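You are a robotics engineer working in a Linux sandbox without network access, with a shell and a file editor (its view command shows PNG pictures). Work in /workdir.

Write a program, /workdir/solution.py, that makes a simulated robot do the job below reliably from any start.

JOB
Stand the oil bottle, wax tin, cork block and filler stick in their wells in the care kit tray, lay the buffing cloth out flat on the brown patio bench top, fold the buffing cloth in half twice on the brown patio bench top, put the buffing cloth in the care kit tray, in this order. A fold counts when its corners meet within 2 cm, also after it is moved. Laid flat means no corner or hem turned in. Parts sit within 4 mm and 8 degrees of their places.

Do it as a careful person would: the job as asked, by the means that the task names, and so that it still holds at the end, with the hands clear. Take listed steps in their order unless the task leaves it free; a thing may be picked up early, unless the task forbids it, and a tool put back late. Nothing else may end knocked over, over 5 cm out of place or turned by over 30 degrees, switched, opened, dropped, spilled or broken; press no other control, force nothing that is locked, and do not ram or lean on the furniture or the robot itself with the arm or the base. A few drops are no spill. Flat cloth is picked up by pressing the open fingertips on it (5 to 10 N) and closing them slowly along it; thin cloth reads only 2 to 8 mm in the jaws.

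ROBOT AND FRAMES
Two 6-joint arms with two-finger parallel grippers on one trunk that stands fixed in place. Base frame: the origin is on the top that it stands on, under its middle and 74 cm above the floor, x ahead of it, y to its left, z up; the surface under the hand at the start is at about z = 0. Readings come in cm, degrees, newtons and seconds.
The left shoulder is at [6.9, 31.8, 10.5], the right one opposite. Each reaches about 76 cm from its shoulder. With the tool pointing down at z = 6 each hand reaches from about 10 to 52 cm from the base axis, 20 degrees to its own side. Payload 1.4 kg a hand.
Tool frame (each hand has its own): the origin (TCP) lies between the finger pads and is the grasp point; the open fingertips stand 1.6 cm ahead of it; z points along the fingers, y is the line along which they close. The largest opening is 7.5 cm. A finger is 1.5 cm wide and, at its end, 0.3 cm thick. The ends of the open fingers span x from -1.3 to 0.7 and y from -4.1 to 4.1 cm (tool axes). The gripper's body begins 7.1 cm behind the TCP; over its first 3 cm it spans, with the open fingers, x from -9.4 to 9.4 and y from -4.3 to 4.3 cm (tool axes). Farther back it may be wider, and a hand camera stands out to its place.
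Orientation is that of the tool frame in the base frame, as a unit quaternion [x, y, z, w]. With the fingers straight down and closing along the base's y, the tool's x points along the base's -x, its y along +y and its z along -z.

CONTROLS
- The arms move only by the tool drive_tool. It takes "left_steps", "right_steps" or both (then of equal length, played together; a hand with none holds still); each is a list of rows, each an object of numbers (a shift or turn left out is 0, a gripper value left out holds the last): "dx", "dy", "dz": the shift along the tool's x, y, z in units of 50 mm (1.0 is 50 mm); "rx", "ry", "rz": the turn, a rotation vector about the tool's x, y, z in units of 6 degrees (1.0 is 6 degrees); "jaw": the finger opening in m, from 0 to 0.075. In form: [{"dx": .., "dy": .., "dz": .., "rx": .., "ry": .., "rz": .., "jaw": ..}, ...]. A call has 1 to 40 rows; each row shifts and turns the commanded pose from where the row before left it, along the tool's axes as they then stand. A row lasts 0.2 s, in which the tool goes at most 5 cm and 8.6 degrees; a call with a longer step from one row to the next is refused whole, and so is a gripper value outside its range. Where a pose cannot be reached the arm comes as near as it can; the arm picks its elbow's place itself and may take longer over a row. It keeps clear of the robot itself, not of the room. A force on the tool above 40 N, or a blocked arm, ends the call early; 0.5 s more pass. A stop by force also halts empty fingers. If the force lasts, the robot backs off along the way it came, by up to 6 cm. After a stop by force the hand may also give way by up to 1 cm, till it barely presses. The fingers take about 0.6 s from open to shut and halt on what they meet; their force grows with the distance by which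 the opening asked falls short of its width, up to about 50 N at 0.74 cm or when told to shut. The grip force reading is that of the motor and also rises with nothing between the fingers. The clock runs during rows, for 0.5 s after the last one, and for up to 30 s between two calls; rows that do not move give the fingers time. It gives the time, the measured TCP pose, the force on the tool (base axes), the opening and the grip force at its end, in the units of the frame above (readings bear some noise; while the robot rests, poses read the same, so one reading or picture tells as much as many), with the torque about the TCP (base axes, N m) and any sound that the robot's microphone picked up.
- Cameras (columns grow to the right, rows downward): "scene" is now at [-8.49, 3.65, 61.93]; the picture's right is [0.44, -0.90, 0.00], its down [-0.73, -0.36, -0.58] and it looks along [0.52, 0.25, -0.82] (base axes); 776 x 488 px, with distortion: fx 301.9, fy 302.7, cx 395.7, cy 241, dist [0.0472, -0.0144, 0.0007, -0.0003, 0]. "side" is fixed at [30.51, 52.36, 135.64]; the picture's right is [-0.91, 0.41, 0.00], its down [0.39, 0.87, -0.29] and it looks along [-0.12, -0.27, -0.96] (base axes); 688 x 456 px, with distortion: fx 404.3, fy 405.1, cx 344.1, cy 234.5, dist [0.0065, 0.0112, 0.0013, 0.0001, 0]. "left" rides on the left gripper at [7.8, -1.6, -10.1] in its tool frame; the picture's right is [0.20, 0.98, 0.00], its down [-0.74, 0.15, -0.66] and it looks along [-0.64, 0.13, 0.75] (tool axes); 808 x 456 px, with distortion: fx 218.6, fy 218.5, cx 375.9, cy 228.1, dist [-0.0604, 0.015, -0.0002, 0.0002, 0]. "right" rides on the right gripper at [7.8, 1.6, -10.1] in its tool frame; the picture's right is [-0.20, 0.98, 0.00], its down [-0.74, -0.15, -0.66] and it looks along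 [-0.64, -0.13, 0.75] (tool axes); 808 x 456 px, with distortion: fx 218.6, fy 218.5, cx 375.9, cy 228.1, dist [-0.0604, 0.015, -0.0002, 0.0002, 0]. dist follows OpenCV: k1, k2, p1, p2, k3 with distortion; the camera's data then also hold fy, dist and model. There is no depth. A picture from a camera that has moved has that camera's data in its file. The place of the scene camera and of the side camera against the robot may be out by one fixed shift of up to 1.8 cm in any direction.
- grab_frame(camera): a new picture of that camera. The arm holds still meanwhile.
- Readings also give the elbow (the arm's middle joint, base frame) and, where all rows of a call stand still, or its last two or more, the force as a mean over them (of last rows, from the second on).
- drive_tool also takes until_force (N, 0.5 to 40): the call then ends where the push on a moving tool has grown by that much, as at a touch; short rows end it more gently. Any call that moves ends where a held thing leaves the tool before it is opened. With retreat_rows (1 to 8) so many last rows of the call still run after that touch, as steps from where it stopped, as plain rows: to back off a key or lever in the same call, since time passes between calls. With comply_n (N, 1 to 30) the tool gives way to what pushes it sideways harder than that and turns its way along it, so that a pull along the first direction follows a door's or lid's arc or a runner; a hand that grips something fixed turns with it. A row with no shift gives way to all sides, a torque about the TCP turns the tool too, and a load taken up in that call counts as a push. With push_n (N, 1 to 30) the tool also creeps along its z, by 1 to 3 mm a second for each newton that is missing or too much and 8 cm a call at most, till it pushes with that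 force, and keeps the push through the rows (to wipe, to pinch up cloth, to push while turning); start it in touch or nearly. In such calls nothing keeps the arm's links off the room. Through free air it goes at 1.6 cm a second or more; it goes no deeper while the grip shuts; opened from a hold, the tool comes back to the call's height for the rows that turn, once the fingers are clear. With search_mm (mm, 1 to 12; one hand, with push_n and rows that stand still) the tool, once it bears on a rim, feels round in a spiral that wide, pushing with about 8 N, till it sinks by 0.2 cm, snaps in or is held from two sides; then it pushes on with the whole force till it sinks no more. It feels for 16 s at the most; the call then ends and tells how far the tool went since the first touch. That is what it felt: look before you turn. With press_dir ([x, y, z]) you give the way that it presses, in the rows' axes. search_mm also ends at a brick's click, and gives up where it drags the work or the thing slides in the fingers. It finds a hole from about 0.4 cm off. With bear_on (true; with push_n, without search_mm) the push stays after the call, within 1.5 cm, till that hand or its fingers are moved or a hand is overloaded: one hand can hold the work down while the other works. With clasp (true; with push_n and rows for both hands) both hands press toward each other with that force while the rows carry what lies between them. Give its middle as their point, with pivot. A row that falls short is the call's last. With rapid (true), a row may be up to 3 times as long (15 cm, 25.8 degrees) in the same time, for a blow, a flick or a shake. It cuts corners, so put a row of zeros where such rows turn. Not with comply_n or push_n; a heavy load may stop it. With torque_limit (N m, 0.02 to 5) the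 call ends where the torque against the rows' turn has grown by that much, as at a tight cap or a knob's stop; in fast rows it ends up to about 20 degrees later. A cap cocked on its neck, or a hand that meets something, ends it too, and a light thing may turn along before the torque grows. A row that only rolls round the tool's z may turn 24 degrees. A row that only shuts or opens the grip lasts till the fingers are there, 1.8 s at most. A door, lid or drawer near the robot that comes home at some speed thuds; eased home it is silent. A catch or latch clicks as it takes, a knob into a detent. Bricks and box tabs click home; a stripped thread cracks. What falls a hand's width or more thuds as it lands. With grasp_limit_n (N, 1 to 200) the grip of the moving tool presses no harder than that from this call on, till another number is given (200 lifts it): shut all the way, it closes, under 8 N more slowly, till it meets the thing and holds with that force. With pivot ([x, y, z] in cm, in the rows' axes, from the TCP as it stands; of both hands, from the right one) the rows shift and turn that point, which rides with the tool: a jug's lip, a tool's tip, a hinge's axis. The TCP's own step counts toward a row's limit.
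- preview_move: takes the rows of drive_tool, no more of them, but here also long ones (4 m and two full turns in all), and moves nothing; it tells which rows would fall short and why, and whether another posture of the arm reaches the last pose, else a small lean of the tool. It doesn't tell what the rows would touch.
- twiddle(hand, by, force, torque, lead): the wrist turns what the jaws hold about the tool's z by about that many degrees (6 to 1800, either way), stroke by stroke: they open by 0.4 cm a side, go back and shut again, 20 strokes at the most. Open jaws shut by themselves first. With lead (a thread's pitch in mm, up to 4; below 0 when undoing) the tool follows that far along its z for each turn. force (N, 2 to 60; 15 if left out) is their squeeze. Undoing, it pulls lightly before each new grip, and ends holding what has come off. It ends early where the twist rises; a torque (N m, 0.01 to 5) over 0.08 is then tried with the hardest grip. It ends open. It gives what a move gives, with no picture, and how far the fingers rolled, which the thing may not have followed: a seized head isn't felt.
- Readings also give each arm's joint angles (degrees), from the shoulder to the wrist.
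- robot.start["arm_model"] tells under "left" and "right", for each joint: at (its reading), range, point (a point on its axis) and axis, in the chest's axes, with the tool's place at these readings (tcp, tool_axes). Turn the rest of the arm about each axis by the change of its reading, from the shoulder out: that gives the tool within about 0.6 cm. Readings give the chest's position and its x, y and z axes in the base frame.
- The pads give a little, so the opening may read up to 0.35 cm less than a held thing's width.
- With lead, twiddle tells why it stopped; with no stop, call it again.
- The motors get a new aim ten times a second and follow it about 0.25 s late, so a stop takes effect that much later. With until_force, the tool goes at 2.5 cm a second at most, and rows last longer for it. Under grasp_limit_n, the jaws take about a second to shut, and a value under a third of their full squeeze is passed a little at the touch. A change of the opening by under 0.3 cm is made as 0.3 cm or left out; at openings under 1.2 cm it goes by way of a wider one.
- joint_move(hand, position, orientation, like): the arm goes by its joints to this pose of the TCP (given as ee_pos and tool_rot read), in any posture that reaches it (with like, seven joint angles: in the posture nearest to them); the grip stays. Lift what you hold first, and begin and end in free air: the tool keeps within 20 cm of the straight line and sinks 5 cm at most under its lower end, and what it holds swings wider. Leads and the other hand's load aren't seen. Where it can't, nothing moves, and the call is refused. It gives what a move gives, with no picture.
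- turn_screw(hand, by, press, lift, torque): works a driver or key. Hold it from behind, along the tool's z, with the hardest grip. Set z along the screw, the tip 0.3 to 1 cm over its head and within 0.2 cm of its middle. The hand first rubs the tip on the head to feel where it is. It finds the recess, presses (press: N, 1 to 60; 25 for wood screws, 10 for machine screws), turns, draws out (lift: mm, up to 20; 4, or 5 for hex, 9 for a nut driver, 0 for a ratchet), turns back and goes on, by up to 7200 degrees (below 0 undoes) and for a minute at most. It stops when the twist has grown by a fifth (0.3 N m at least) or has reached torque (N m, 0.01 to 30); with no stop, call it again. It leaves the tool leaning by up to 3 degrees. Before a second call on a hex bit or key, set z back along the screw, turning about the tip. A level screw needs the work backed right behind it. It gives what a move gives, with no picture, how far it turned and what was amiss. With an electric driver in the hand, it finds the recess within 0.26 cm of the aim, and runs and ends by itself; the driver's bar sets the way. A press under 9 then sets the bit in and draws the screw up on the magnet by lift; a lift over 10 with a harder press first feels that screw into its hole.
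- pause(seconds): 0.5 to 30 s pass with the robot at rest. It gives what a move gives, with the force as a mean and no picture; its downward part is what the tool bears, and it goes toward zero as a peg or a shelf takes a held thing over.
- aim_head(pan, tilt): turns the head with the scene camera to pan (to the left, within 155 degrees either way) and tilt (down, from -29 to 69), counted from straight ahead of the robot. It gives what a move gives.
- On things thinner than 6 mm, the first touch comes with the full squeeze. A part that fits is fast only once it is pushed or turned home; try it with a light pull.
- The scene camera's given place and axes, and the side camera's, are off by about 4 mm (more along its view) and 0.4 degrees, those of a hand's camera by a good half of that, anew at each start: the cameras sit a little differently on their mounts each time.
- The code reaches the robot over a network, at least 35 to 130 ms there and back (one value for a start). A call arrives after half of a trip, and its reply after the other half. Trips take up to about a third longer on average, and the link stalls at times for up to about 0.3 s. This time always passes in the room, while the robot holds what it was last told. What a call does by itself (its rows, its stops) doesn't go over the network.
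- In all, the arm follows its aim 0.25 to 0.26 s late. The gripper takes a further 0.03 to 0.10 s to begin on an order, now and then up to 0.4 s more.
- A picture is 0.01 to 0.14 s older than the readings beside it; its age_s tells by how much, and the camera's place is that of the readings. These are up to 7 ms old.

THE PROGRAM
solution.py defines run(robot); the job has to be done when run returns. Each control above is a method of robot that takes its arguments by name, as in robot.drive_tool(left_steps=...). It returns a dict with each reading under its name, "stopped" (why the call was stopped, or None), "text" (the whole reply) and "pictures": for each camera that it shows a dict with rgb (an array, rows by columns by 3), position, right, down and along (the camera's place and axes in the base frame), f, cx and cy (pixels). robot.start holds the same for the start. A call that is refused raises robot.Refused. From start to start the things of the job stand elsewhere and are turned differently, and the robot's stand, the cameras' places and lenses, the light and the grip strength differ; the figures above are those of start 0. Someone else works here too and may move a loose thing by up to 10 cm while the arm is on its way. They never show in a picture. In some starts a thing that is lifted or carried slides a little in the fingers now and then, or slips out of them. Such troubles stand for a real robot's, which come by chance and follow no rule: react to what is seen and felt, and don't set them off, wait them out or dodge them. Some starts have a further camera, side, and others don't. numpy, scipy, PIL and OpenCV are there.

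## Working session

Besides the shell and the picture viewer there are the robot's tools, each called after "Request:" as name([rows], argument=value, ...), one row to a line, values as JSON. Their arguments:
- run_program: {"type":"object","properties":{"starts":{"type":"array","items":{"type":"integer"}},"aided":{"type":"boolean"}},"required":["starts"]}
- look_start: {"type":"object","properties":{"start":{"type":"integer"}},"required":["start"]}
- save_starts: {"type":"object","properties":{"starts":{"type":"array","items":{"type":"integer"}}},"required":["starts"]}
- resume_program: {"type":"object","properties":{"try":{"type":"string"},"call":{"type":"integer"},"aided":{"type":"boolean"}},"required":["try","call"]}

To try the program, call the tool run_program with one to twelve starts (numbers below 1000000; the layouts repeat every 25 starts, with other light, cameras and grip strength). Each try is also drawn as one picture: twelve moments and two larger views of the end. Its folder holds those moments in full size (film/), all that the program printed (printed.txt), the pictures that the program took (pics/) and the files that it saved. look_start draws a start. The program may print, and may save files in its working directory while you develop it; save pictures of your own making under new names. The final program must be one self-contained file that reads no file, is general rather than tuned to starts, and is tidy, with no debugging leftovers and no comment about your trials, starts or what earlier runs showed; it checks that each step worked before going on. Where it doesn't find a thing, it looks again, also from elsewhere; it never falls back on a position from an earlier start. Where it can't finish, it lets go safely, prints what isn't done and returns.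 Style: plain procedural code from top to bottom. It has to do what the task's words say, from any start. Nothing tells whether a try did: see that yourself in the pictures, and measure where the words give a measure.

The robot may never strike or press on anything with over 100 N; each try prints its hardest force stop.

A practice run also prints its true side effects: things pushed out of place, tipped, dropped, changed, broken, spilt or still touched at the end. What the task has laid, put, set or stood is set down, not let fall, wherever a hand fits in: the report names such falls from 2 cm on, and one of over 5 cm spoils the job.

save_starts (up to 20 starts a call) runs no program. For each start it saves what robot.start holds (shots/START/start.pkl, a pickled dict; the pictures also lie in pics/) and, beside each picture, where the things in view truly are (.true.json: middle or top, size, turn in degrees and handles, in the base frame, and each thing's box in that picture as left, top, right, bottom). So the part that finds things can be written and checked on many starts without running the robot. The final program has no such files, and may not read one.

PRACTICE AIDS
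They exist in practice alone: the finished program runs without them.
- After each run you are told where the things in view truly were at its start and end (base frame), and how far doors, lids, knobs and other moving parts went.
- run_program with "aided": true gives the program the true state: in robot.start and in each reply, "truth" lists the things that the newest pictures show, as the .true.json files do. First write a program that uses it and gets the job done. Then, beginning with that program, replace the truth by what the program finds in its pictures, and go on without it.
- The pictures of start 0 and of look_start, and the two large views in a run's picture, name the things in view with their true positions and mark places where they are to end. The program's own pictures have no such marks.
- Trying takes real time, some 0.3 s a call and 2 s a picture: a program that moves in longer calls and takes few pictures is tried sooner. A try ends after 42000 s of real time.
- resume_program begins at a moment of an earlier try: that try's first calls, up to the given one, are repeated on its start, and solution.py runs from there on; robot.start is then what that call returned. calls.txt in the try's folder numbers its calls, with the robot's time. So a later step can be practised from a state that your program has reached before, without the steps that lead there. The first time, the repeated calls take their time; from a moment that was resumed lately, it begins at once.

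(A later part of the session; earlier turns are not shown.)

```bash
cd /workdir/dev; cat src/74_flatten.py src/76_fold.py
```

```text
# --------------------------------------------------------------------------- laying the cloth out


def left_lane(job):
    """The y along which the left hand works beside the tray."""
    return min(place_points(job.tray, box_corners((-16.5, 16.5), (-12.8, 12.8), (0,)))[:, 1].min() - 6, -3.0)


def hem_place(job, hand, outward, apart):
    """Where a hand ends up that lays the cloth inward, or outward as far as the left arm reaches."""
    lane = left_lane(job)
    far = ARM_BASE["left"][0] + math.sqrt(56.5 ** 2 - min(45.0, ARM_BASE["left"][1] - lane) ** 2)
    return np.array((far if outward else 21.5, lane - apart * (hand == "right")))


def draw_out(job, shape):
    """Lift the cloth by an outlying tip and draw it out along the bench; gives the way that its tail points."""
    options = []
    for tip, hand in itertools.product(shape.outline[sharp_corners(shape.outline, 150)], HANDS):
        yaw = bearing(hand, tip) + wrap(heading(tip - shape.middle) - bearing(hand, tip), 180)
        cost, pose = pinch_near(job, hand, shape, tip, yaw, 1.6, {skew: abs(skew) / 30 for skew in range(-75, 76, 25)})
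        options.append((cost - norm(tip - shape.middle) + 4 * (hand == "left"), hand, pose))
    _, hand, pose = min(options, key=lambda option: option[0], default=(0, None, None))
    if not pose:
        raise Trouble("the cloth is out of reach")
    take(job, shape, {hand: pose}, aim=False)
    head = np.array((20, -22) if hand == "left" else (24, -36))
    way, landing = head - (53, left_lane(job) - 1), landing_pose(job, hand, head, bearing(hand, head))
    start, finish = bearing(hand, pose[0]), lay_start(landing, way, 47)
    carry(job, {hand: [at_height(tip_of(pose), 20), round_base(hand, 29, start, 55)]}, {hand: attitude(start, 20)}, 3.5)
    arc = [easy_pose(job, hand, round_base(hand, 28, angle, 56), pitch=60) for angle in np.linspace(start, bearing(hand, finish), 4)[1:]]
    follow(job, joint_paths(job, {hand: arc}))
    carry(job, {hand: [finish]}, {hand: landing[1]})
    note(job, job.robot.pause(seconds=2))
    draw_down(job, {hand: landing}, way, 47)
    let_go(job, [hand])
    return -unit(way)


def skew_costs(job):
    """For each hand and way of laying, the drawback of each turn of the jaws against the hem: askew they hold badly,
    and one that the arm can't keep till the end twists the corner."""
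    costs = {}
    for hand, outward in itertools.product(HANDS, (True, False)):
        skews = np.arange(-105 if hand == "left" else -45, 106, 15)
        kept = np.array([skew for skew in skews if pinch_pose(job, hand, hem_place(job, hand, outward, 31), skew)] + [360])
        costs[hand, outward] = {skew: 1.2 * abs(math.sin(math.radians(2 * skew))) + abs(skew) / 150 + np.abs(kept - skew).min() / 14
                                for skew in skews}
    return costs


def landing_poses(job, plan, apart):
    return {hand: landing_pose(job, hand, hem_place(job, hand, plan.outward, apart), yaw_of(plan.spots[hand]) - plan.yaw) for hand in HANDS}


def plan_lay(job, shape, ends, skews):
    """How the left and the right hand take the cloth at two points of its outline and which way they lay it, or None."""
    yaw = wrap(heading(ends[0] - ends[1]) - 90)
    outward = (shape.middle - ends[0]) @ direction(yaw) < 0
    if abs(yaw) > 120:
        return None
    costs, poses = zip(*(pinch_near(job, hand, shape, end, yaw, 1.2, skews[hand, outward]) for hand, end in zip(HANDS, ends)))
    if not all(poses):
        return None
    plan = SimpleNamespace(cost=sum(costs) + (not outward), spots=dict(zip(HANDS, poses)), yaw=yaw, outward=outward, ends=ends)
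    landings = landing_poses(job, plan, max(norm(tip_of(poses[0]) - tip_of(poses[1])), 17))
    gaps = [arm_gap(job, {hand: must_reach(job, hand, raised(job, hand, pose, height)) for hand, pose in spots.items()})
            for spots, height in ((plan.spots, 0), (plan.spots, 13), (landings, 0))]
    return plan if min(gaps) > 3 else None


def choose_hold(job, shape, trail):
    """The plan to lift the cloth by a corner that has trailed, and as much of a hem beside it as lies open; or None."""
    edge, holds, best = shape.outline, [], (-math.inf, None)
    corners, skews = sharp_corners(edge, 135), skew_costs(job)
    for first, way in itertools.product(corners, (1, -1)):
        lag = (edge[corners] @ trail).max() - edge[first] @ trail
        for end, bow, at_corner in stretches(edge, corners, first, way):
            length = norm(end - edge[first])
            merit = min(length, CLOTH_SIDE) - 1.2 * max(0, lag - 2) - 2.5 * max(0, bow - 0.9 - 0.04 * length) + 5 * (at_corner and length > 31)
            holds += [(merit + 4 * (length < 31), (edge[first], end)), (merit, (end, edge[first]))]
    for merit, ends in sorted(holds, key=lambda hold: -hold[0]):
        plan = plan_lay(job, shape, ends, skews) if merit - 6 > max(best[0], -5) else None
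        if plan and merit - plan.cost > best[0]:
            best = merit - plan.cost, plan
    job.trace("hold", round(best[0], 1))
    return best[1]


def hands_apart(job):
    return norm(tip_of(tool(job, "left")) - tip_of(tool(job, "right")))


def stretch(job):
    """Draw the right hand away till the taut cloth holds it back; gives the distance between the hands."""
    tip, apart = tip_of(tool(job, "right")), hands_apart(job)
    for extra in np.arange(1.5, 1.25 * CLOTH_SIDE - apart, 1.5):
        carry(job, {"right": [tip - (0, extra, 0)]})
        if apart + extra - hands_apart(job) > 1.3:
            break
    return hands_apart(job)


def lay_out(job, shape, plan):
    """Lift the cloth with both hands, stretch it and draw it down on the bench; gives the way that its tail points."""
    take(job, shape, plan.spots)
    start, height, swing, profile = (24, 33, 11, SWOOP) if plan.outward else (job.edge + 1.5, 36.5, 0, DRAG)
    way = np.array([hem_place(job, "left", plan.outward, 0)[0] - start, 0])
    spots, routes = landing_poses(job, plan, max(hands_apart(job) - 1, 17)), {}
    carry(job, {hand: [at_height(tip_of(tool(job, hand)), 13)] for hand in HANDS})
    for hand in HANDS:
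        first, last = tip_of(tool(job, hand)), lay_start(spots[hand], way, height, swing)
        routes[hand] = [at_height((first + last) / 2, 27), last]
    carry(job, routes, {hand: spots[hand][1] for hand in HANDS})
    spots = landing_poses(job, plan, stretch(job) - 0.3)
    job.trace("apart", round(hands_apart(job), 1), [(round(wrap(yaw_of(plan.spots[h]) - plan.yaw)), round(yaw_of(spots[h]))) for h in HANDS])
    draw_down(job, spots, way, height, swing, profile)
    bear_down(job, spots, dict.fromkeys(HANDS, 3.0), (0.8, 0.3), (0.2, 0.5, 0.8, 1))
    # The inner fingers stay put while the outer ones spread the corners.
    spread = {hand: spots[hand][1][:2, 1] * np.clip(spots[hand][1][:2, 1] @ (2 * np.sign(way[0]), side), -2.4, 2.4)
              for hand, side in zip(HANDS, (1.2, -2.4))}
    stroke(job, spots, spread, dict.fromkeys(HANDS, np.linspace(1.3, PINCH_OPENING + 0.5, 5)))
    return -unit(way)


def smooth_corner(job, shape, quad, k):
    """Look closely at a corner of the spread cloth; if need be, stroke it outward, press it down and draw it to where it belongs.

    Gives whether it is seen to lie open in the end.
    """
    def poses(corner, yaw):
        return [nearest_pose(job, "right", corner - back * out + z * UP, attitude(yaw))
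                for back, z in ((3.8 + 1.8 * slack, 0.9), (1.5 + 1.3 * slack, 0.65), (0.5 + 1.3 * slack, 0), (0.5, 0))]

    def merit(yaw):
        return min(2, *clearance(job, "right", poses(corners[k], yaw), 0)) - abs(direction(yaw) @ out[:2])

    corners, slack = np.c_[quad.corners, np.zeros(4)], quad.gaps[k] * (quad.gaps[k] > CORNER_GAP)
    sides = [unit(corners[k] - corners[k - step]) for step in (1, 3)]
    out = unit(sum(sides))
    yaw = max(range(-60, 61, 15), key=merit)
    hover(job, shape, {"right": above(poses(corners[k], yaw)[0], -1)}, 0)
    # From the robot's side it doesn't show whether a far corner stands up.
    if out[0] < 0 and not slack and lies_open(job, corners[k], out):
        return True
    start, halfway, landing, end = poses(corners[k] if slack else find_corner(job, "right", corners[k], sides), yaw)
    if clearance(job, "right", [start, halfway, end], 0).min() > 1:
        come_to(job, {"right": start})
        glide(job, {"right": [halfway, above(landing, 0.3)]}, 0.5)
        bear_down(job, {"right": landing}, {"right": 2.5}, shares=(0.3, 0.7, 1))
        follow(job, {"right": [must_reach(job, "right", blend(landing, end, share)) for share in eased(6)]}, forces={"right": [2.5] * 9})
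        ease_off(job, {"right": end}, 2.5)
    return lies_open(job, corners[k], out)


def draw_square(job, shape, quad):
    """Press on the flat cloth near both ends of its shorter diagonal, and draw these apart."""
    first = int(quad.shear > 0)
    ends = dict(zip(HANDS, quad.corners[first::2]))
    ways = {hand: unit(end - shape.middle) for hand, end in ends.items()}
    spots = {hand: landing_pose(job, hand, end - 7 * ways[hand], bearing(hand, end)) for hand, end in ends.items()}
    hover(job, None, spots, 1.3)
    wanted = hands_apart(job) + 0.7 * abs(quad.shear) + 0.5
    press(job, spots, dict.fromkeys(HANDS, 2.5))
    for extra in np.arange(0.5, 4.2, 0.3):
        job.trace("  pull", round(extra, 1), round(hands_apart(job) - wanted, 2))
        if hands_apart(job) > wanted:
            break
        follow(job, {hand: [must_reach(job, hand, nearest_pose(job, hand, tip_of(pose) + at_height(extra * ways[hand], 0.1), pose[1], job.q[hand]))]
                     for hand, pose in spots.items()}, forces=dict.fromkeys(HANDS, [2.5]))
    carry(job, {hand: [tip_of(tool(job, hand)) + 5 * UP] for hand in HANDS}, step=2)


def turn_round(job, shape, turn, radius):
    """Turn the cloth where it lies, by two fingertips so far from its middle."""
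    touch = radius * direction(90 - turn / 2)
    slide(job, shape.middle, np.array([job.edge - 26, left_lane(job) - 19]), turn, {"left": touch, "right": -touch}, 0, 5.0)


def hold_other_hem(job, shape):
    """Turn the spread cloth till a side hem faces the robot; gives its shape then, and the plan to lay it by that hem or None.

    It is turned the same way as before, so that each hem has its turn at the far side, unless one near corner is plainly the worse.
    """
    quad = four_sides(shape)
    worse = quad.gaps[2] - quad.gaps[1] + (quad.sides[0] - quad.sides[2]) / 2
    if abs(worse) > 0.8 and quad.sides[1::2].min() > 33.3:
        job.next_hem = 90 * np.sign(worse)
    angle = facing_side(shape, job.next_hem)[2]
    for _ in range(4):
        turn = np.clip(1.15 * wrap(180 - angle), -65, 65)
        turn_round(job, shape, turn, 12)
        shape = see_cloth(job)
        job.hook("turned", shape)
        angle = facing_side(shape, angle + 0.75 * turn)[2]
        ends = [shape.outline[np.argmax(shape.outline @ direction(angle + side))] for side in (-45, 45)]
        plan = plan_lay(job, shape, ends, skew_costs(job)) if abs(wrap(180 - angle)) < 38 else None
        if plan:
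            return shape, plan
    return shape, choose_hold(job, shape, direction(angle))


def neaten(job, shape):
    """Smooth the corners of a cloth that is all but flat, and draw it square. Gives its shape, and whether it lies flat then."""
    smoothed, pulls = False, 0
    while shape.cover > 0.96:
        quad = four_sides(shape)
        if quad.sides.min() < 33.4 or quad.sides.max() > 38 or quad.gaps.max() > (CORNER_GAP + 0.4 if smoothed else 4.5):
            break
        if not smoothed:
            for k in (1, 2, 3, 0):
                if not smooth_corner(job, shape, quad, k):
                    # A crease may keep a corner's tip up for good, so each time a little more is let pass.
                    job.next_hem, job.blunt_tip = -90 if k < 2 else 90, job.blunt_tip + 0.06
                    return see_cloth(job), False
            smoothed = True
        elif shape.cover > 0.99 and quad.sides.min() > 34.2 and abs(quad.shear) < 0.5 + 0.15 * pulls:
            return shape, True
        elif pulls < 3:
            draw_square(job, shape, quad)
            pulls += 1
        else:
            break
        shape = see_cloth(job)
        job.hook("flat", shape)
    return shape, False


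def lay_flat(job):
    """Lift and lay the cloth, each time by corners that trailed the time before, till it is seen to lie flat and square.

    A corner or hem that is tucked under is made to trail over the bench's edge, which hooks it out.
    """
    trail, best, stalls = np.zeros(2), 0.0, 0
    for _ in range(60):
        try:
            shape = see_cloth(job)
            job.hook("flat", shape)
            shape, flat = neaten(job, shape)
            if flat:
                return shape
            best, stalls = (shape.cover, 0) if shape.cover > best + 0.03 else (best, stalls + 1)
            if trail[0] > 0.95 and shape.cover > 0.86:
                trail = -trail
                shape, plan = hold_other_hem(job, shape)
            elif stalls >= 3 and 0.42 < shape.cover < 0.86:
                trail, best = np.zeros(2), 0.0
                job.trace("turn round")
                turn_round(job, shape, -80, 9)
                continue
            else:
                plan = choose_hold(job, shape, trail) if shape.middle[1] < left_lane(job) + 6 else None
            if plan:
                job.trace("lay", np.array(plan.ends).round().tolist(), round(plan.yaw), plan.outward)
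            trail = lay_out(job, shape, plan) if plan else draw_out(job, shape)
            job.failed_spots = []
        except Trouble as trouble:
            job.trace("TROUBLE", trouble)
            put_cloth_down(job)
    raise Trouble("the cloth doesn't come to lie flat")
# --------------------------------------------------------------------------- the first fold


def facing_side(shape, angle):
    """The middle of a four-sided shape's side that faces most nearly a heading, that of the side opposite, and
    the heading which the first one faces."""
    corners = four_sides(shape).corners
    middles = (corners + np.roll(corners, -1, 0)) / 2
    side = np.argmax([unit(middles[k] - middles[k - 2]) @ direction(angle) for k in range(4)])
    return middles[side], middles[side - 2], heading(middles[side] - middles[side - 2])


def centre_on(job, shape, spots, line, opening):
    """Hover over poses on a line across the cloth; gives them shifted to where it reaches equally far on both sides."""
    hover(job, shape, spots, opening)
    centred = {}
    for hand, (position, axes) in spots.items():
        left, right = cloth_reach(job, hand, line)
        across = at_height(direction(line + 90), 0)
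        shift = (tip_of(tool(job, hand)) - tip_of(spots[hand])) @ across + (left - right) / 2
        job.trace("  centre", hand, round(left, 1), round(right, 1), round(shift, 1))
        centred[hand] = position + across * shift * (abs(shift) < 1.2 and abs(left + right - CLOTH_SIDE) < 2), axes
    job.hook("centred")
    return centred


def check_halves(job, line):
    """The cloth has to slope down from the fingers equally far on both sides of a line."""
    note(job, job.robot.pause(seconds=0.5))
    reach = np.array([cloth_reach(job, hand, line) for hand in HANDS])
    job.trace("  tent", reach.round(1).tolist())
    job.hook("tent")
    if np.abs(reach[:, 0] - reach[:, 1] - 0.1).max() > 1.25:
        raise Trouble("the cloth isn't held by its middle")


def drape(job, spots, line):
    """Lift the cloth by the line between two pinches till its halves hang together beyond the bench's edge, and draw it in."""
    first, apart = tip_of(spots["left"])[:2], norm((tip_of(spots["left"]) - tip_of(spots["right"]))[:2])
    edge, lane = job.edge, left_lane(job)

    def move(stops):
        routes = {hand: [] for hand in HANDS}
        for (point, z, share), hand in itertools.product(stops, HANDS):
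            angle = line + share * (-89 - line)
            tip = at_height(point + (hand == "right") * (apart + 0.3 + 0.7 * share) * direction(angle), z)
            axes = rot(at_height(30 * share * direction(angle), 0)) @ rot_z(angle - line) @ spots[hand][1]
            routes[hand].append(nearest_pose(job, hand, tip, axes, job.q[hand]))
        follow(job, joint_paths(job, routes, 2))

    if not all(holds_cloth(job, hand) for hand in HANDS):
        raise Trouble("the fingers don't get hold of the cloth's middle")
    move([(first, 7, 0)])
    check_halves(job, line)
    move([(first + way * ((46, lane) - first), z, share) for way, z, share in ((0, 11, 0.2), (0.1, 15, 0.5), (0.3, 19, 0.8), (1, 20, 1))])
    move([((edge + 4.5, lane + 2), 20, 1)])
    note(job, job.robot.pause(seconds=1))
    job.hook("hang")
    move([((edge + 4.5, lane + 1), 13, 1)] + [((x, lane), z, 1) for x, z in ((edge + 1.5, 9), (edge - 4, 9.5), (edge - 21, 9), (29, 4.5))])
    set_jaws(job, dict.fromkeys(HANDS, [PINCH_OPENING]))
    carry(job, {hand: [tip_of(tool(job, hand)) + (0, side, 5), tip_of(tool(job, hand)) + (3, 4 * side, 9)]
                for hand, side in zip(HANDS, (1, -1))}, step=2)


def see_fold(job, length, excess=2.2, gap=2.5):
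    """Look at the folded cloth, which has to be a rectangle of that length, without layers that stand out."""
    shape = see_cloth(job)
    job.hook("fold", shape)
    quad = four_sides(shape)
    off = np.sort(quad.sides) - (FOLDED_SIDE, FOLDED_SIDE, length, length)
    if off.min() < -5 or off.max() > excess or quad.gaps.max() > gap:
        raise Trouble("the fold has come out askew")
    return shape


def fold_once(job, shape):
    """Fold the flat cloth by the middles of its side hems; the fold ends up towards the robot."""
    for _ in range(4):
        left, right, angle = facing_side(shape, 90)
        line = angle - 180
        spots = {"left": pinch_pose(job, "left", left + 1.6 * direction(line), line),
                 "right": pinch_pose(job, "right", right - 1.6 * direction(line), angle)}
        if all(spots.values()):
            break
        way = np.array([job.edge - 24, left_lane(job) - 15]) - shape.middle
        slide(job, shape.middle, shape.middle + way + unit(way), -wrap(angle, 90),
              {hand: 9 * unit(way) + side * 9 * direction(angle) for hand, side in zip(HANDS, (1, -1))}, 0, 4.0)
        shape = see_cloth(job)
        job.hook("moved", shape)
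    else:
        raise Trouble("the cloth is out of reach")
    spots = centre_on(job, shape, spots, line, RIDGE_OPENING)
    pinch(job, spots)
    drape(job, spots, line)
    return see_fold(job, CLOTH_SIDE + 0.7)


def slide(job, start, goal, turn, touches, opening, force):
    """Press fingertips on the cloth at these offsets from a point, and slide that to a goal with a turn.

    The hands draw apart a little on the way, which keeps the cloth taut.
    """
    def pose(hand, yaw, pitch, share, z=0.1):
        point = start + share * (goal - start) + rot_z(share * turn)[:2, :2] @ touches[hand] * (1 + 0.1 * share ** 0.7)
        axes = attitude(yaw + (share - 0.5) * turn)
        return nearest_pose(job, hand, at_height(point, z), rot(-pitch * rot_z(bearing(hand, point))[:, 1]) @ axes)

    def options(hand):
        for offset, pitch in itertools.product(range(-60, 61, 30), (0, 20)):
            yaw = bearing(hand, tip_of(pose(hand, 0, 0, 0.5))) + offset
            poses = [pose(hand, yaw, pitch, share) for share in (0, 0.5, 1)]
            twist = max(abs(wrap(yaw_of(p) - yaw - share * turn)) for p, share in zip(poses, (-0.5, 0, 0.5)))
            merit = min(3, clearance(job, hand, poses, opening + 1).min()) - twist / 8 - pitch / 60 - abs(offset) / 600
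            yield SimpleNamespace(hand=hand, merit=merit, stance=(hand, yaw, pitch), joints=[must_reach(job, hand, p) for p in poses])

    def merit(choice):
        return sum(option.merit for option in choice) + min(
            4, *(arm_gap(job, {**job.q, **{option.hand: option.joints[k] for option in choice}}) for k in range(3)))

    stances = {option.hand: option.stance for option in max(itertools.product(*map(options, touches)), key=merit)}
    shares = eased(max(3, norm(goal - start) + 0.22 * abs(turn)) / 1.5 + 1)
    travel(job, {hand: pose(*stance, 0, 3.5) for hand, stance in stances.items()}, dict.fromkeys(stances, opening))
    press(job, {hand: pose(*stance, 0) for hand, stance in stances.items()}, dict.fromkeys(stances, force))
    follow(job, {hand: [must_reach(job, hand, pose(*stance, share)) for share in shares] for hand, stance in stances.items()},
           forces=dict.fromkeys(stances, [force] * len(shares)))
    carry(job, {hand: [tip_of(tool(job, hand)) + 6 * UP] for hand in stances}, step=2)
```

```bash
cd /workdir/dev; cat src/78_flip.py src/80_stow.py src/90_run.py
```

```text
# --------------------------------------------------------------------------- the second fold


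def turn_strip(job, shape):
    """Slide the halved cloth round till it lies lengthwise between the arms, with its fold to the left."""
    fold, hems, angle = facing_side(shape, 180)
    for _ in range(5):
        middle, turn = (fold + hems) / 2, wrap(89 - angle)
        # The far end may hang over the bench's edge, where it doesn't show.
        middle[0] += max(0, CLOTH_SIDE + 0.4 - np.sort(four_sides(shape).sides)[2:].mean()) / 2
        if abs(turn) < 6 and np.all(np.abs(STRIP_PLACE - middle) < (1.6, 2.2)):
            return shape
        slack = (0.6 if abs(turn) > 20 else 1.5) * unit(STRIP_PLACE - middle)
        slide(job, middle, STRIP_PLACE + slack, turn + np.clip(turn, -3, 3),
              {hand: 3 * direction(angle) + 12 * direction(angle + side) for hand, side in zip(HANDS, (-90, 90))}, 0, 5.0)
        shape = see_fold(job, CLOTH_SIDE + 0.7)
        fold, hems, angle = facing_side(shape, 115)
    raise Trouble("the halved cloth doesn't turn as it should")


def strip_layout(shape):
    """The turned strip's axes, and its corners at the fold and at the open side, the nearer one first."""
    angle, corners = facing_side(shape, 90)[2], np.c_[four_sides(shape).corners, np.zeros(4)]
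    along, across, _ = rot_z(angle - 90).T
    closed, open_ = ([corners[np.argmax(corners @ (end + side))] - 0.25 * (end + side) for end in (-along, along)] for side in (across, -across))
    closed, open_ = ((near, near + CLOTH_SIDE * unit(far - near)) for near, far in (closed, open_))
    return SimpleNamespace(angle=angle, along=along, across=across, closed=closed, open=open_)


def side_pose(job, hand, wanted, tip, opening=SIDE_OPENING):
    """A hand on its side, as near as it gets to the wanted axes, with its lower fingertip at a point."""
    axes = wanted
    for _ in range(2):
        position, axes = nearest_pose(job, hand, tip + (opening / 2 + 0.3) * axes[:, 1] * np.sign(axes[2, 1]), wanted, job.q[hand])
    return position, axes


def lower_tip(job, hand):
    pose = tool(job, hand)
    return tip_of(pose) - (width(job, hand) / 2 + 0.3) * pose[1][:, 1] * np.sign(pose[1][2, 1])


def clamp(job, hand, axes, tip, shift):
    """Shut a hand that lies on its side, while its lower fingertip goes from a point by a shift."""
    shares = np.linspace(0, 1, 9)[1:]
    follow(job, {hand: [must_reach(job, hand, side_pose(job, hand, axes, tip + share * shift, SIDE_OPENING * (1 - share))) for share in shares]},
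           {hand: np.maximum(SIDE_OPENING * (1.125 - shares), 1.3)})
    set_jaws(job, {hand: [0]}, grasp_limit_n=200)


def find_arch(job, strip, guess):
    """Where the open side's hems stand off the bench, and how high, as the right hand sees it with its lower fingertip down."""
    view, tip = look(job, "right"), lower_tip(job, "right")
    yellow, offsets, steps = cloth_hue(view), np.arange(-4, 4.5, 0.1), np.arange(0, 4, 0.04)

    def distances(start, way):
        hits = sample(yellow, project(view, start + offsets[:, None, None] * strip.along + steps[:-1, None] * way)) > 0.5
        return steps[np.argmax(np.c_[hits, np.ones(len(offsets))], axis=1)]

    hem = tip + (0.6 + np.percentile(distances(tip + 0.6 * strip.across, strip.across)[15:-15], 30)) * strip.across
    heights = ndimage.white_tophat(distances(hem - 0.6 * UP, UP), 35, mode="nearest")
    heights = ndimage.uniform_filter1d(np.minimum(heights, 0.7), 17) * (np.abs(offsets - (guess - tip) @ strip.along) < 2)
    return hem + offsets[heights.argmax()] * strip.along, heights.max()


def take_open_corner(job, shape, strip):
    """Take both layers of the near open corner by their faces; gives how far the cloth's end stands out from the fingers.

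    The left hand gathers them into an arch, under which the right hand slips its lower finger; sliding that
    towards the corner takes out the slack.
    """
    def arch_pose(corner):
        poses = [tip_pose(corner + 7 * along + 2.8 * across, attitude(strip.angle - 180, pitch)) for pitch in (38, 40, 42, 44)]
        return next((pose for pose in poses if joints_for(job, "left", above(pose, 4.5), -8) is not None), poses[-1])

    def finger_at(tip):
        return side_pose(job, "right", axes, tip)

    def overhang():
        return (lower_tip(job, "right") - find_corner(job, "right", corner, (-along, -across))) @ along

    along, across, corner = strip.along, strip.across, strip.open[0]
    hem, inward, axes = corner + 6.6 * along, across - 0.4 * along, rot(66 * along) @ attitude(strip.angle - 90) @ rot_y(-2)
    travel(job, {"left": above(arch_pose(corner), 3), "right": finger_at(hem - 4 * across + 4 * UP)},
           {"left": ARCH_OPENING, "right": SIDE_OPENING})
    note(job, job.robot.pause(seconds=0.5))
    aim_by_cloth(job, "right", shape)
    corner = corner + (find_corner(job, "left", corner, (-across, -along)) - corner) @ along * along
    come_to(job, {"right": finger_at(hem - 3 * across + UP)})
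    glide(job, {"right": [finger_at(hem - 2.4 * across - UP)]}, 0.6)
    for attempt in range(4):
        spots, opening = {"left": arch_pose(corner + attempt * (0.15 * along - 0.3 * across))}, ARCH_OPENING + 0.3 * attempt
        press(job, spots, {"left": LAYERS_FORCE})
        set_jaws(job, {"left": [opening - 1.8]}, grasp_limit_n=200)
        mouth, height = find_arch(job, strip, hem + 0.4 * along)
        job.trace("  arch", ((mouth - hem) @ np.c_[along, across, UP]).round(2), round(height, 2))
        job.hook("open")
        if height > 0.35:
            break
        set_jaws(job, {"left": [opening - 1, opening, opening + 0.3]})
        ease_off(job, spots, LAYERS_FORCE)
    else:
        raise Trouble("the open side doesn't come off the bench")
    mouth = at_height(mouth - 0.2 * along, mouth[2] - 0.3)
    for depth in (-1.4, -0.8, -0.3):
        come_to(job, {"right": finger_at(mouth + depth * inward)})
    glide(job, {"right": [finger_at(mouth + 1.6 * inward + 0.15 * UP)]}, 0.4)
    job.hook("in")
    ease_off(job, spots, LAYERS_FORCE)
    deep = mouth + 2.2 * inward + 0.3 * UP
    glide(job, {"right": [finger_at(deep)]}, 0.5)
    excess = min(overhang() - 2.3, deep[0] - 24.5)
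    job.trace("  excess", round(excess, 2))
    deep = deep - excess * along
    glide(job, {"right": [finger_at(deep)]}, 0.5)
    job.hook("deep")
    beyond = overhang() - lower_tip(job, "right") @ along
    clamp(job, "right", axes, deep, 1.2 * UP + across)
    beyond += lower_tip(job, "right") @ along
    job.trace("  overhang", round(beyond, 2))
    job.hook("shut")
    return beyond


def scoop(job, pose, inward):
    """Press the left fingertips down, one on the cloth and one beside it; the first stays put while the other sweeps the edge up to it."""
    opening, shares = width(job, "left"), np.r_[np.linspace(0, 1, 5), 1]
    press(job, {"left": pose}, {"left": SCOOP_FORCE})
    follow(job, {"left": [must_reach(job, "left", (pose[0] + 0.1 * UP + share * opening / 2 * inward, pose[1])) for share in shares[1:]]},
           {"left": opening * (1 - shares[:-1])}, {"left": [SCOOP_FORCE] * 5}, grasp_limit_n=200)


def take_closed_corner(job, strip):
    """Scoop up the strip's near end with the left hand, next to the fold."""
    def spot(corner, opening):
        return tip_pose(corner + (opening / 2 - 0.6) * strip.along - strip.across, rot(-5 * strip.across) @ attitude(strip.angle - 180, 16))

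    corner = strip.closed[0]
    for opening in (3.9, 4.2, 4.5, 4.8):
        follow(job, joint_paths(job, {"left": [nudge(spot(corner, opening), (*(3.5 * UP - 3 * strip.across), 0, 0, 0))]}), {"left": opening})
        note(job, job.robot.pause(seconds=0.5))
        corner = find_corner(job, "left", corner, (strip.across, -strip.along))
        scoop(job, spot(corner, opening), strip.along)
        job.hook("lshut")
        if holds_cloth(job, "left"):
            return
        let_go(job, ["left"], 1.5, 4)
    raise Trouble("the fingers don't get hold of the halved cloth's end")


def wrist_pose(job, hand, tip, wrist):
    """The pose with the fingertips at a point and the wrist's three joints at these angles."""
    arm = least_squares(lambda arm: tip_of(true_pose(job, hand, np.r_[arm, wrist])) - tip, job.q[hand][:3]).x
    return true_pose(job, hand, np.r_[arm, wrist])


def turn_over(job, strip, overhang):
    """Carry the strip's near end over in an arc, turning the right hand with it, and lay its corners on the far ones.

    The first steep lift draws the far end in, within the left hand's reach; that hand swings its camera clear of the bottle.
    """
    along, across = strip.along, strip.across
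    first, wrist = {hand: tip_of(tool(job, hand)) for hand in HANDS}, job.q["right"][3:].copy()
    corners = {"left": strip.closed[1] - 4 * along, "right": strip.open[1] - 4 * along}
    offsets = {"left": -3 * along - 1.6 * across, "right": 3.4 * across - overhang * along}

    def move(stops):
        routes = {hand: [] for hand in HANDS}
        for way, z, turned in stops:
            way = max(way, (27.5 - first["right"][0]) / 27)
            left, right = (at_height(first[hand] + way * (corners[hand] + offsets[hand] - first[hand]), z) for hand in HANDS)
            axes = attitude(strip.angle - 180 - 33 * min(1, 1.2 * way), 16 * (1 - way))
            routes["left"].append(nearest_pose(job, "left", left - 0.5 * way ** 8 * UP, axes, job.q["left"]))
            routes["right"].append(wrist_pose(job, "right", right, wrist + turned * (np.array([-4, 45 + 48 * (1 - turned), -116]) - wrist)))
        paths = joint_paths(job, routes, 2)
        follow(job, paths)
        for hand in HANDS:
            learn_drift(job, hand, paths[hand][-1], 0.5)
        job.hook("arc")
        if min(width(job, hand) for hand in HANDS) < 0.08:
            raise Trouble("the cloth has slipped out of the fingers")

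    for stops in (((0.05, 4.5, 0.08), (0.06, 9.2, 0.29), (0.08, 12.5, 0.38), (0.4, 11.3, 0.62)), ((0.65, 9.4, 0.8), (0.88, 6.4, 0.95))):
        move(stops)
        shift = find_corner(job, "left", corners["left"], (along, across)) - corners["left"]
        corners = {"left": corners["left"] + shift, "right": find_corner(job, "right", corners["right"] + shift, (along, -across))}
    move([(1, 1.7, 1)])
    # The left hand's fingers sweep their corner out flat while the right hand still holds the cloth.
    set_jaws(job, {"left": [1.6]})
    tip = tip_of(tool(job, "left"))
    carry(job, {"left": [tip + 4 * along + 0.5 * across, tip + 5 * along + across + 3 * UP]}, step=1)
    carry(job, {"left": [tip + 2 * along + across + 9 * UP]}, step=2)
    job.hook("swept")
    set_jaws(job, {"right": [1.4]})
    tip = tip_of(tool(job, "right"))
    follow(job, joint_paths(job, {"right": [wrist_pose(job, "right", tip - back * across + rise * UP, job.q["right"][3:])
                                            for back, rise in ((3.5, 1), (6, 6))]}, 1))
    job.hook("end")
    park(job, ["right"])
    # Should the cloth cling to a finger, it comes off over the bench.
    travel(job, {"left": easy_pose(job, "left", (38, left_lane(job) - 8, 22))}, {"left": 7.5})


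def fold_again(job, shape):
    """Lay the halved cloth's one end on the other; the new fold ends up towards the robot."""
    shape = turn_strip(job, shape)
    strip, job.berth = strip_layout(shape), CLOSE_BERTH
    try:
        overhang = take_open_corner(job, shape, strip)
        take_closed_corner(job, strip)
        turn_over(job, strip, overhang)
    finally:
        job.berth = BERTH
    return see_fold(job, FOLDED_SIDE, 3.0, 2.5)


# --------------------------------------------------------------------------- stowing the cloth


def see_bay(job):
    """The folded cloth's shape and the pose of the tray's bay."""
    park(job)
    view = look_towards(job, job.tray[0] - (0, 10, 0))
    shape = cloth_shape(job, view, 0.8)
    follow_tray(job, view)
    job.hook("stow", shape)
    return shape or see_cloth(job), compose(job.tray, (at_height(BAY_CENTRE, 0), np.eye(3)))


def hem_stagger(job, shape, angle, side):
    """How far lower layers stand out from upper ones at a corner opposite the last fold, which faces a heading:
    away from that fold, and sideways. The right hand's camera looks at their shaded edges from outside."""
    out, along, _ = rot_z(angle).T
    corners, outward = np.c_[four_sides(shape).corners, np.zeros(4)], (-out, side * along)
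    corner = corners[np.argmax(corners @ sum(outward))] + (ground_level(job, at_height(shape.middle, 0)) + 0.4) * UP
    axes = attitude(angle - 12 - 25 * side)
    tip = at_height(corner + 2.5 * sum(outward) - axes @ job.mount["right"][0], 2.2 + 3.3 * corner[2])
    travel(job, {"right": nearest_pose(job, "right", tip, axes, job.q["right"])}, {"right": 7.5})
    note(job, job.robot.pause(seconds=0.5))
    view, staggers = look(job, "right"), []
    light, yellow = np.log(smooth(view, 0.6)[..., :2].sum(-1) + 10), cloth_hue(view)
    depths, runs = np.arange(-3.5, 6, 0.05)[:, None], np.arange(2.5, 7, 0.15)
    for facing, sideways in (outward, outward[::-1]):
        inward = depths + np.linspace(-0.3, 0.3, 21)[:, None, None] * (runs - runs[0])
        pixels = project(view, corner - inward[..., None] * facing - runs[:, None] * sideways)
        bright, on_cloth = sample(light, pixels), ndimage.minimum_filter1d(sample(yellow, pixels), 9, axis=1) > 0.5
        steps = np.percentile((np.roll(bright, -3, 1) - bright) * on_cloth, 30, axis=2).max(0)[:-10]
        outermost = np.argmax(on_cloth[10, :, :6].mean(1) > 0.5) - 4
        edges = np.flatnonzero((steps > 0.04) & (steps == ndimage.maximum_filter1d(steps, 9)))
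        staggers.append(0.05 * (edges - outermost).max(initial=0))
    job.trace("  stagger", side, np.round(staggers, 1))
    job.hook("stag")
    return staggers


def take_fold(job, fold, angle):
    """Take a fold that faces a heading by its faces: the right hand holds the cloth down while the left slips a finger under it.

    The finger goes in with a sawing motion; pushed in straight, it would roll the fold up.
    """
    def finger_at(depth, z, side=0):
        return side_pose(job, "left", axes, fold - depth * out + side * along + z * UP)

    out, along, _ = rot_z(angle).T
    fold, corner = (at_height(fold, 0) + shift * along for shift in (FOLD_GRIP, FOLDED_SIDE / 2))
    axes = rot(62 * along) @ attitude(angle - 90)
    pin = {"right": nearest_pose(job, "right", fold - 6.5 * out - 0.7 * along + 0.4 * UP, attitude(angle, 25))}
    if clearance(job, "left", [finger_at(-3, 0), finger_at(-3, 0, -4)], SIDE_OPENING).min() < 0.5:
        raise Trouble("there is no room for the hand beside the fold")
    travel(job, {"left": finger_at(-3, 3.5), "right": above(pin["right"], 3)}, {"left": SIDE_OPENING, "right": 7.5})
    note(job, job.robot.pause(seconds=0.5))
    fold = fold + (find_corner(job, "left", corner, (out, along)) - fold) @ out * out
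    press(job, pin, {"right": 4.0})
    come_to(job, {"left": finger_at(-3, 1, -4)})
    glide(job, {"left": [finger_at(-2.4, -0.5, -4)]}, 0.5)
    glide(job, {"left": [finger_at(depth, -0.5, side) for depth, side in ((-1.8, -4), (-0.5, 1), (1, -4), (2.2, 1), (2.7, -3), (2.7, 0.3))]}, 0.8)
    job.hook("sunder")
    ease_off(job, pin, 4.0)
    clamp(job, "left", axes, fold - 2.7 * out + 0.2 * UP, 0.8 * UP)
    job.hook("sshut")
    park(job, ["right"])
    if not holds_cloth(job, "left"):
        raise Trouble("the fingers don't get hold of the folded cloth")


def draw_in(job, bay):
    """Draw the cloth that the left hand holds by its fold over the tray's wall, and slip the fingers off it."""
    # Near its own foot the hand leans away from that.
    lean = np.clip(4 * (28 - bay[0][0]), 0, 20)
    (x, y, _), wall, lane = place_points(invert(bay), tip_of(tool(job, "left"))), -TRAY_HALF[1], 0.7 - FOLD_GRIP + lean / 50
    for tilt, step, route in ((45, 2, [(x, y + 3, 3), (lane, wall - 3, 9.5), (lane, wall + 2, 10)]),
                              (35, 0.9, [(lane, wall + 6, 9), (lane, wall + 11, 6.5), (lane, 4.5, 3), (lane, 6, 1.8)])):
        carry(job, {"left": place_points(bay, route)}, {"left": bay[1] @ rot_z(0.57 * lean) @ rot_x(-tilt) @ rot_y(lean) @ DOWN}, step)
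    set_jaws(job, {"left": [2.2]})
    carry(job, {"left": place_points(bay, [(lane, 8, 4.5), (lane, 8, 9)])}, step=1)
    job.hook("sin")


def stow(job):
    """Turn the folded cloth's last fold towards the tray, and draw it by that fold into the bay; its corners have to stay together."""
    angle, sideways = 180.0, 0.0
    for _ in range(9):
        shape, bay = see_bay(job)
        local = place_points(invert(bay), np.c_[shape.points, np.zeros(len(shape.points))])
        stowed = inside(BAY_HALF, (0, 0), local, 0).mean()
        fold, hems, angle = facing_side(shape, angle)
        job.trace("  in bay", stowed, local.min(0), local.max(0), "length", round(norm(fold - hems), 1))
        turn, ready = wrap(heading(bay[1][:, 1]) - angle), np.array([max(bay[0][0], 26.5), min(bay[0][1] - 30, -15.5)])
        if 0 < stowed < 0.985:
            break
        if not stowed and (not -14 < turn < 8 or np.any(np.abs(fold - ready) > (3.5, 3))):
            slide(job, (fold + hems) / 2, ready - FOLDED_SIDE / 2 * bay[1][:2, 1], 1.12 * turn, {"right": np.zeros(2)}, 7.5, 11.0)
            angle += turn
            continue
        back, sideways = np.max([hem_stagger(job, shape, angle, side) for side in ((1,) if stowed else (-1, 1))] + [(0, sideways)], axis=0)
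        if math.hypot(back, sideways) > FOLD_SLACK or norm(fold - hems) > FOLDED_SIDE + 1.4:
            raise Trouble("the folded cloth's corners don't meet")
        if stowed:
            return
        try:
            job.berth = CLOSE_BERTH
            take_fold(job, fold, angle)
            draw_in(job, bay)
        except Trouble as trouble:
            job.trace("TROUBLE", trouble)
            put_cloth_down(job)
        finally:
            job.berth = BERTH
    raise Trouble("the cloth doesn't come to lie in the bay")
# --------------------------------------------------------------------------- the job


def do_cloth(job):
    """Lay the cloth flat, fold it twice and stow it; where that goes wrong, it is begun again from the flat cloth."""
    job.edge = bench_edge(job)
    for _ in range(8):
        job.undone = list(CLOTH_STEPS)
        shape = lay_flat(job)
        try:
            job.undone.pop(0)
            fold_again(job, fold_once(job, shape))
            job.undone.pop(0)
            return stow(job)
        except Trouble as trouble:
            job.trace("TROUBLE", trouble)
            problem = trouble
            put_cloth_down(job)
    raise Trouble(problem)


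def do_parts(job, later_steps):
    """See to it that each part stands in its well."""
    job.undone = [f"stand the {part.name} in its well" for part in PARTS] + list(later_steps)
    for part in PARTS:
        stand_in_well(job, part)
        job.undone.pop(0)


def run(robot):
    job = begin(robot)
    try:
        rise_clear(job)
        calibrate(job)
        do_parts(job, CLOTH_STEPS)
        job.on_cloth = True
        do_cloth(job)
        job.on_cloth = False
        do_parts(job, ())
    except Trouble as trouble:
        print(f"Stopped: {trouble}. Not done: {'; '.join(job.undone)}.")
        with contextlib.suppress(Trouble):
            if job.on_cloth:
                put_cloth_down(job)
            park(job)
```

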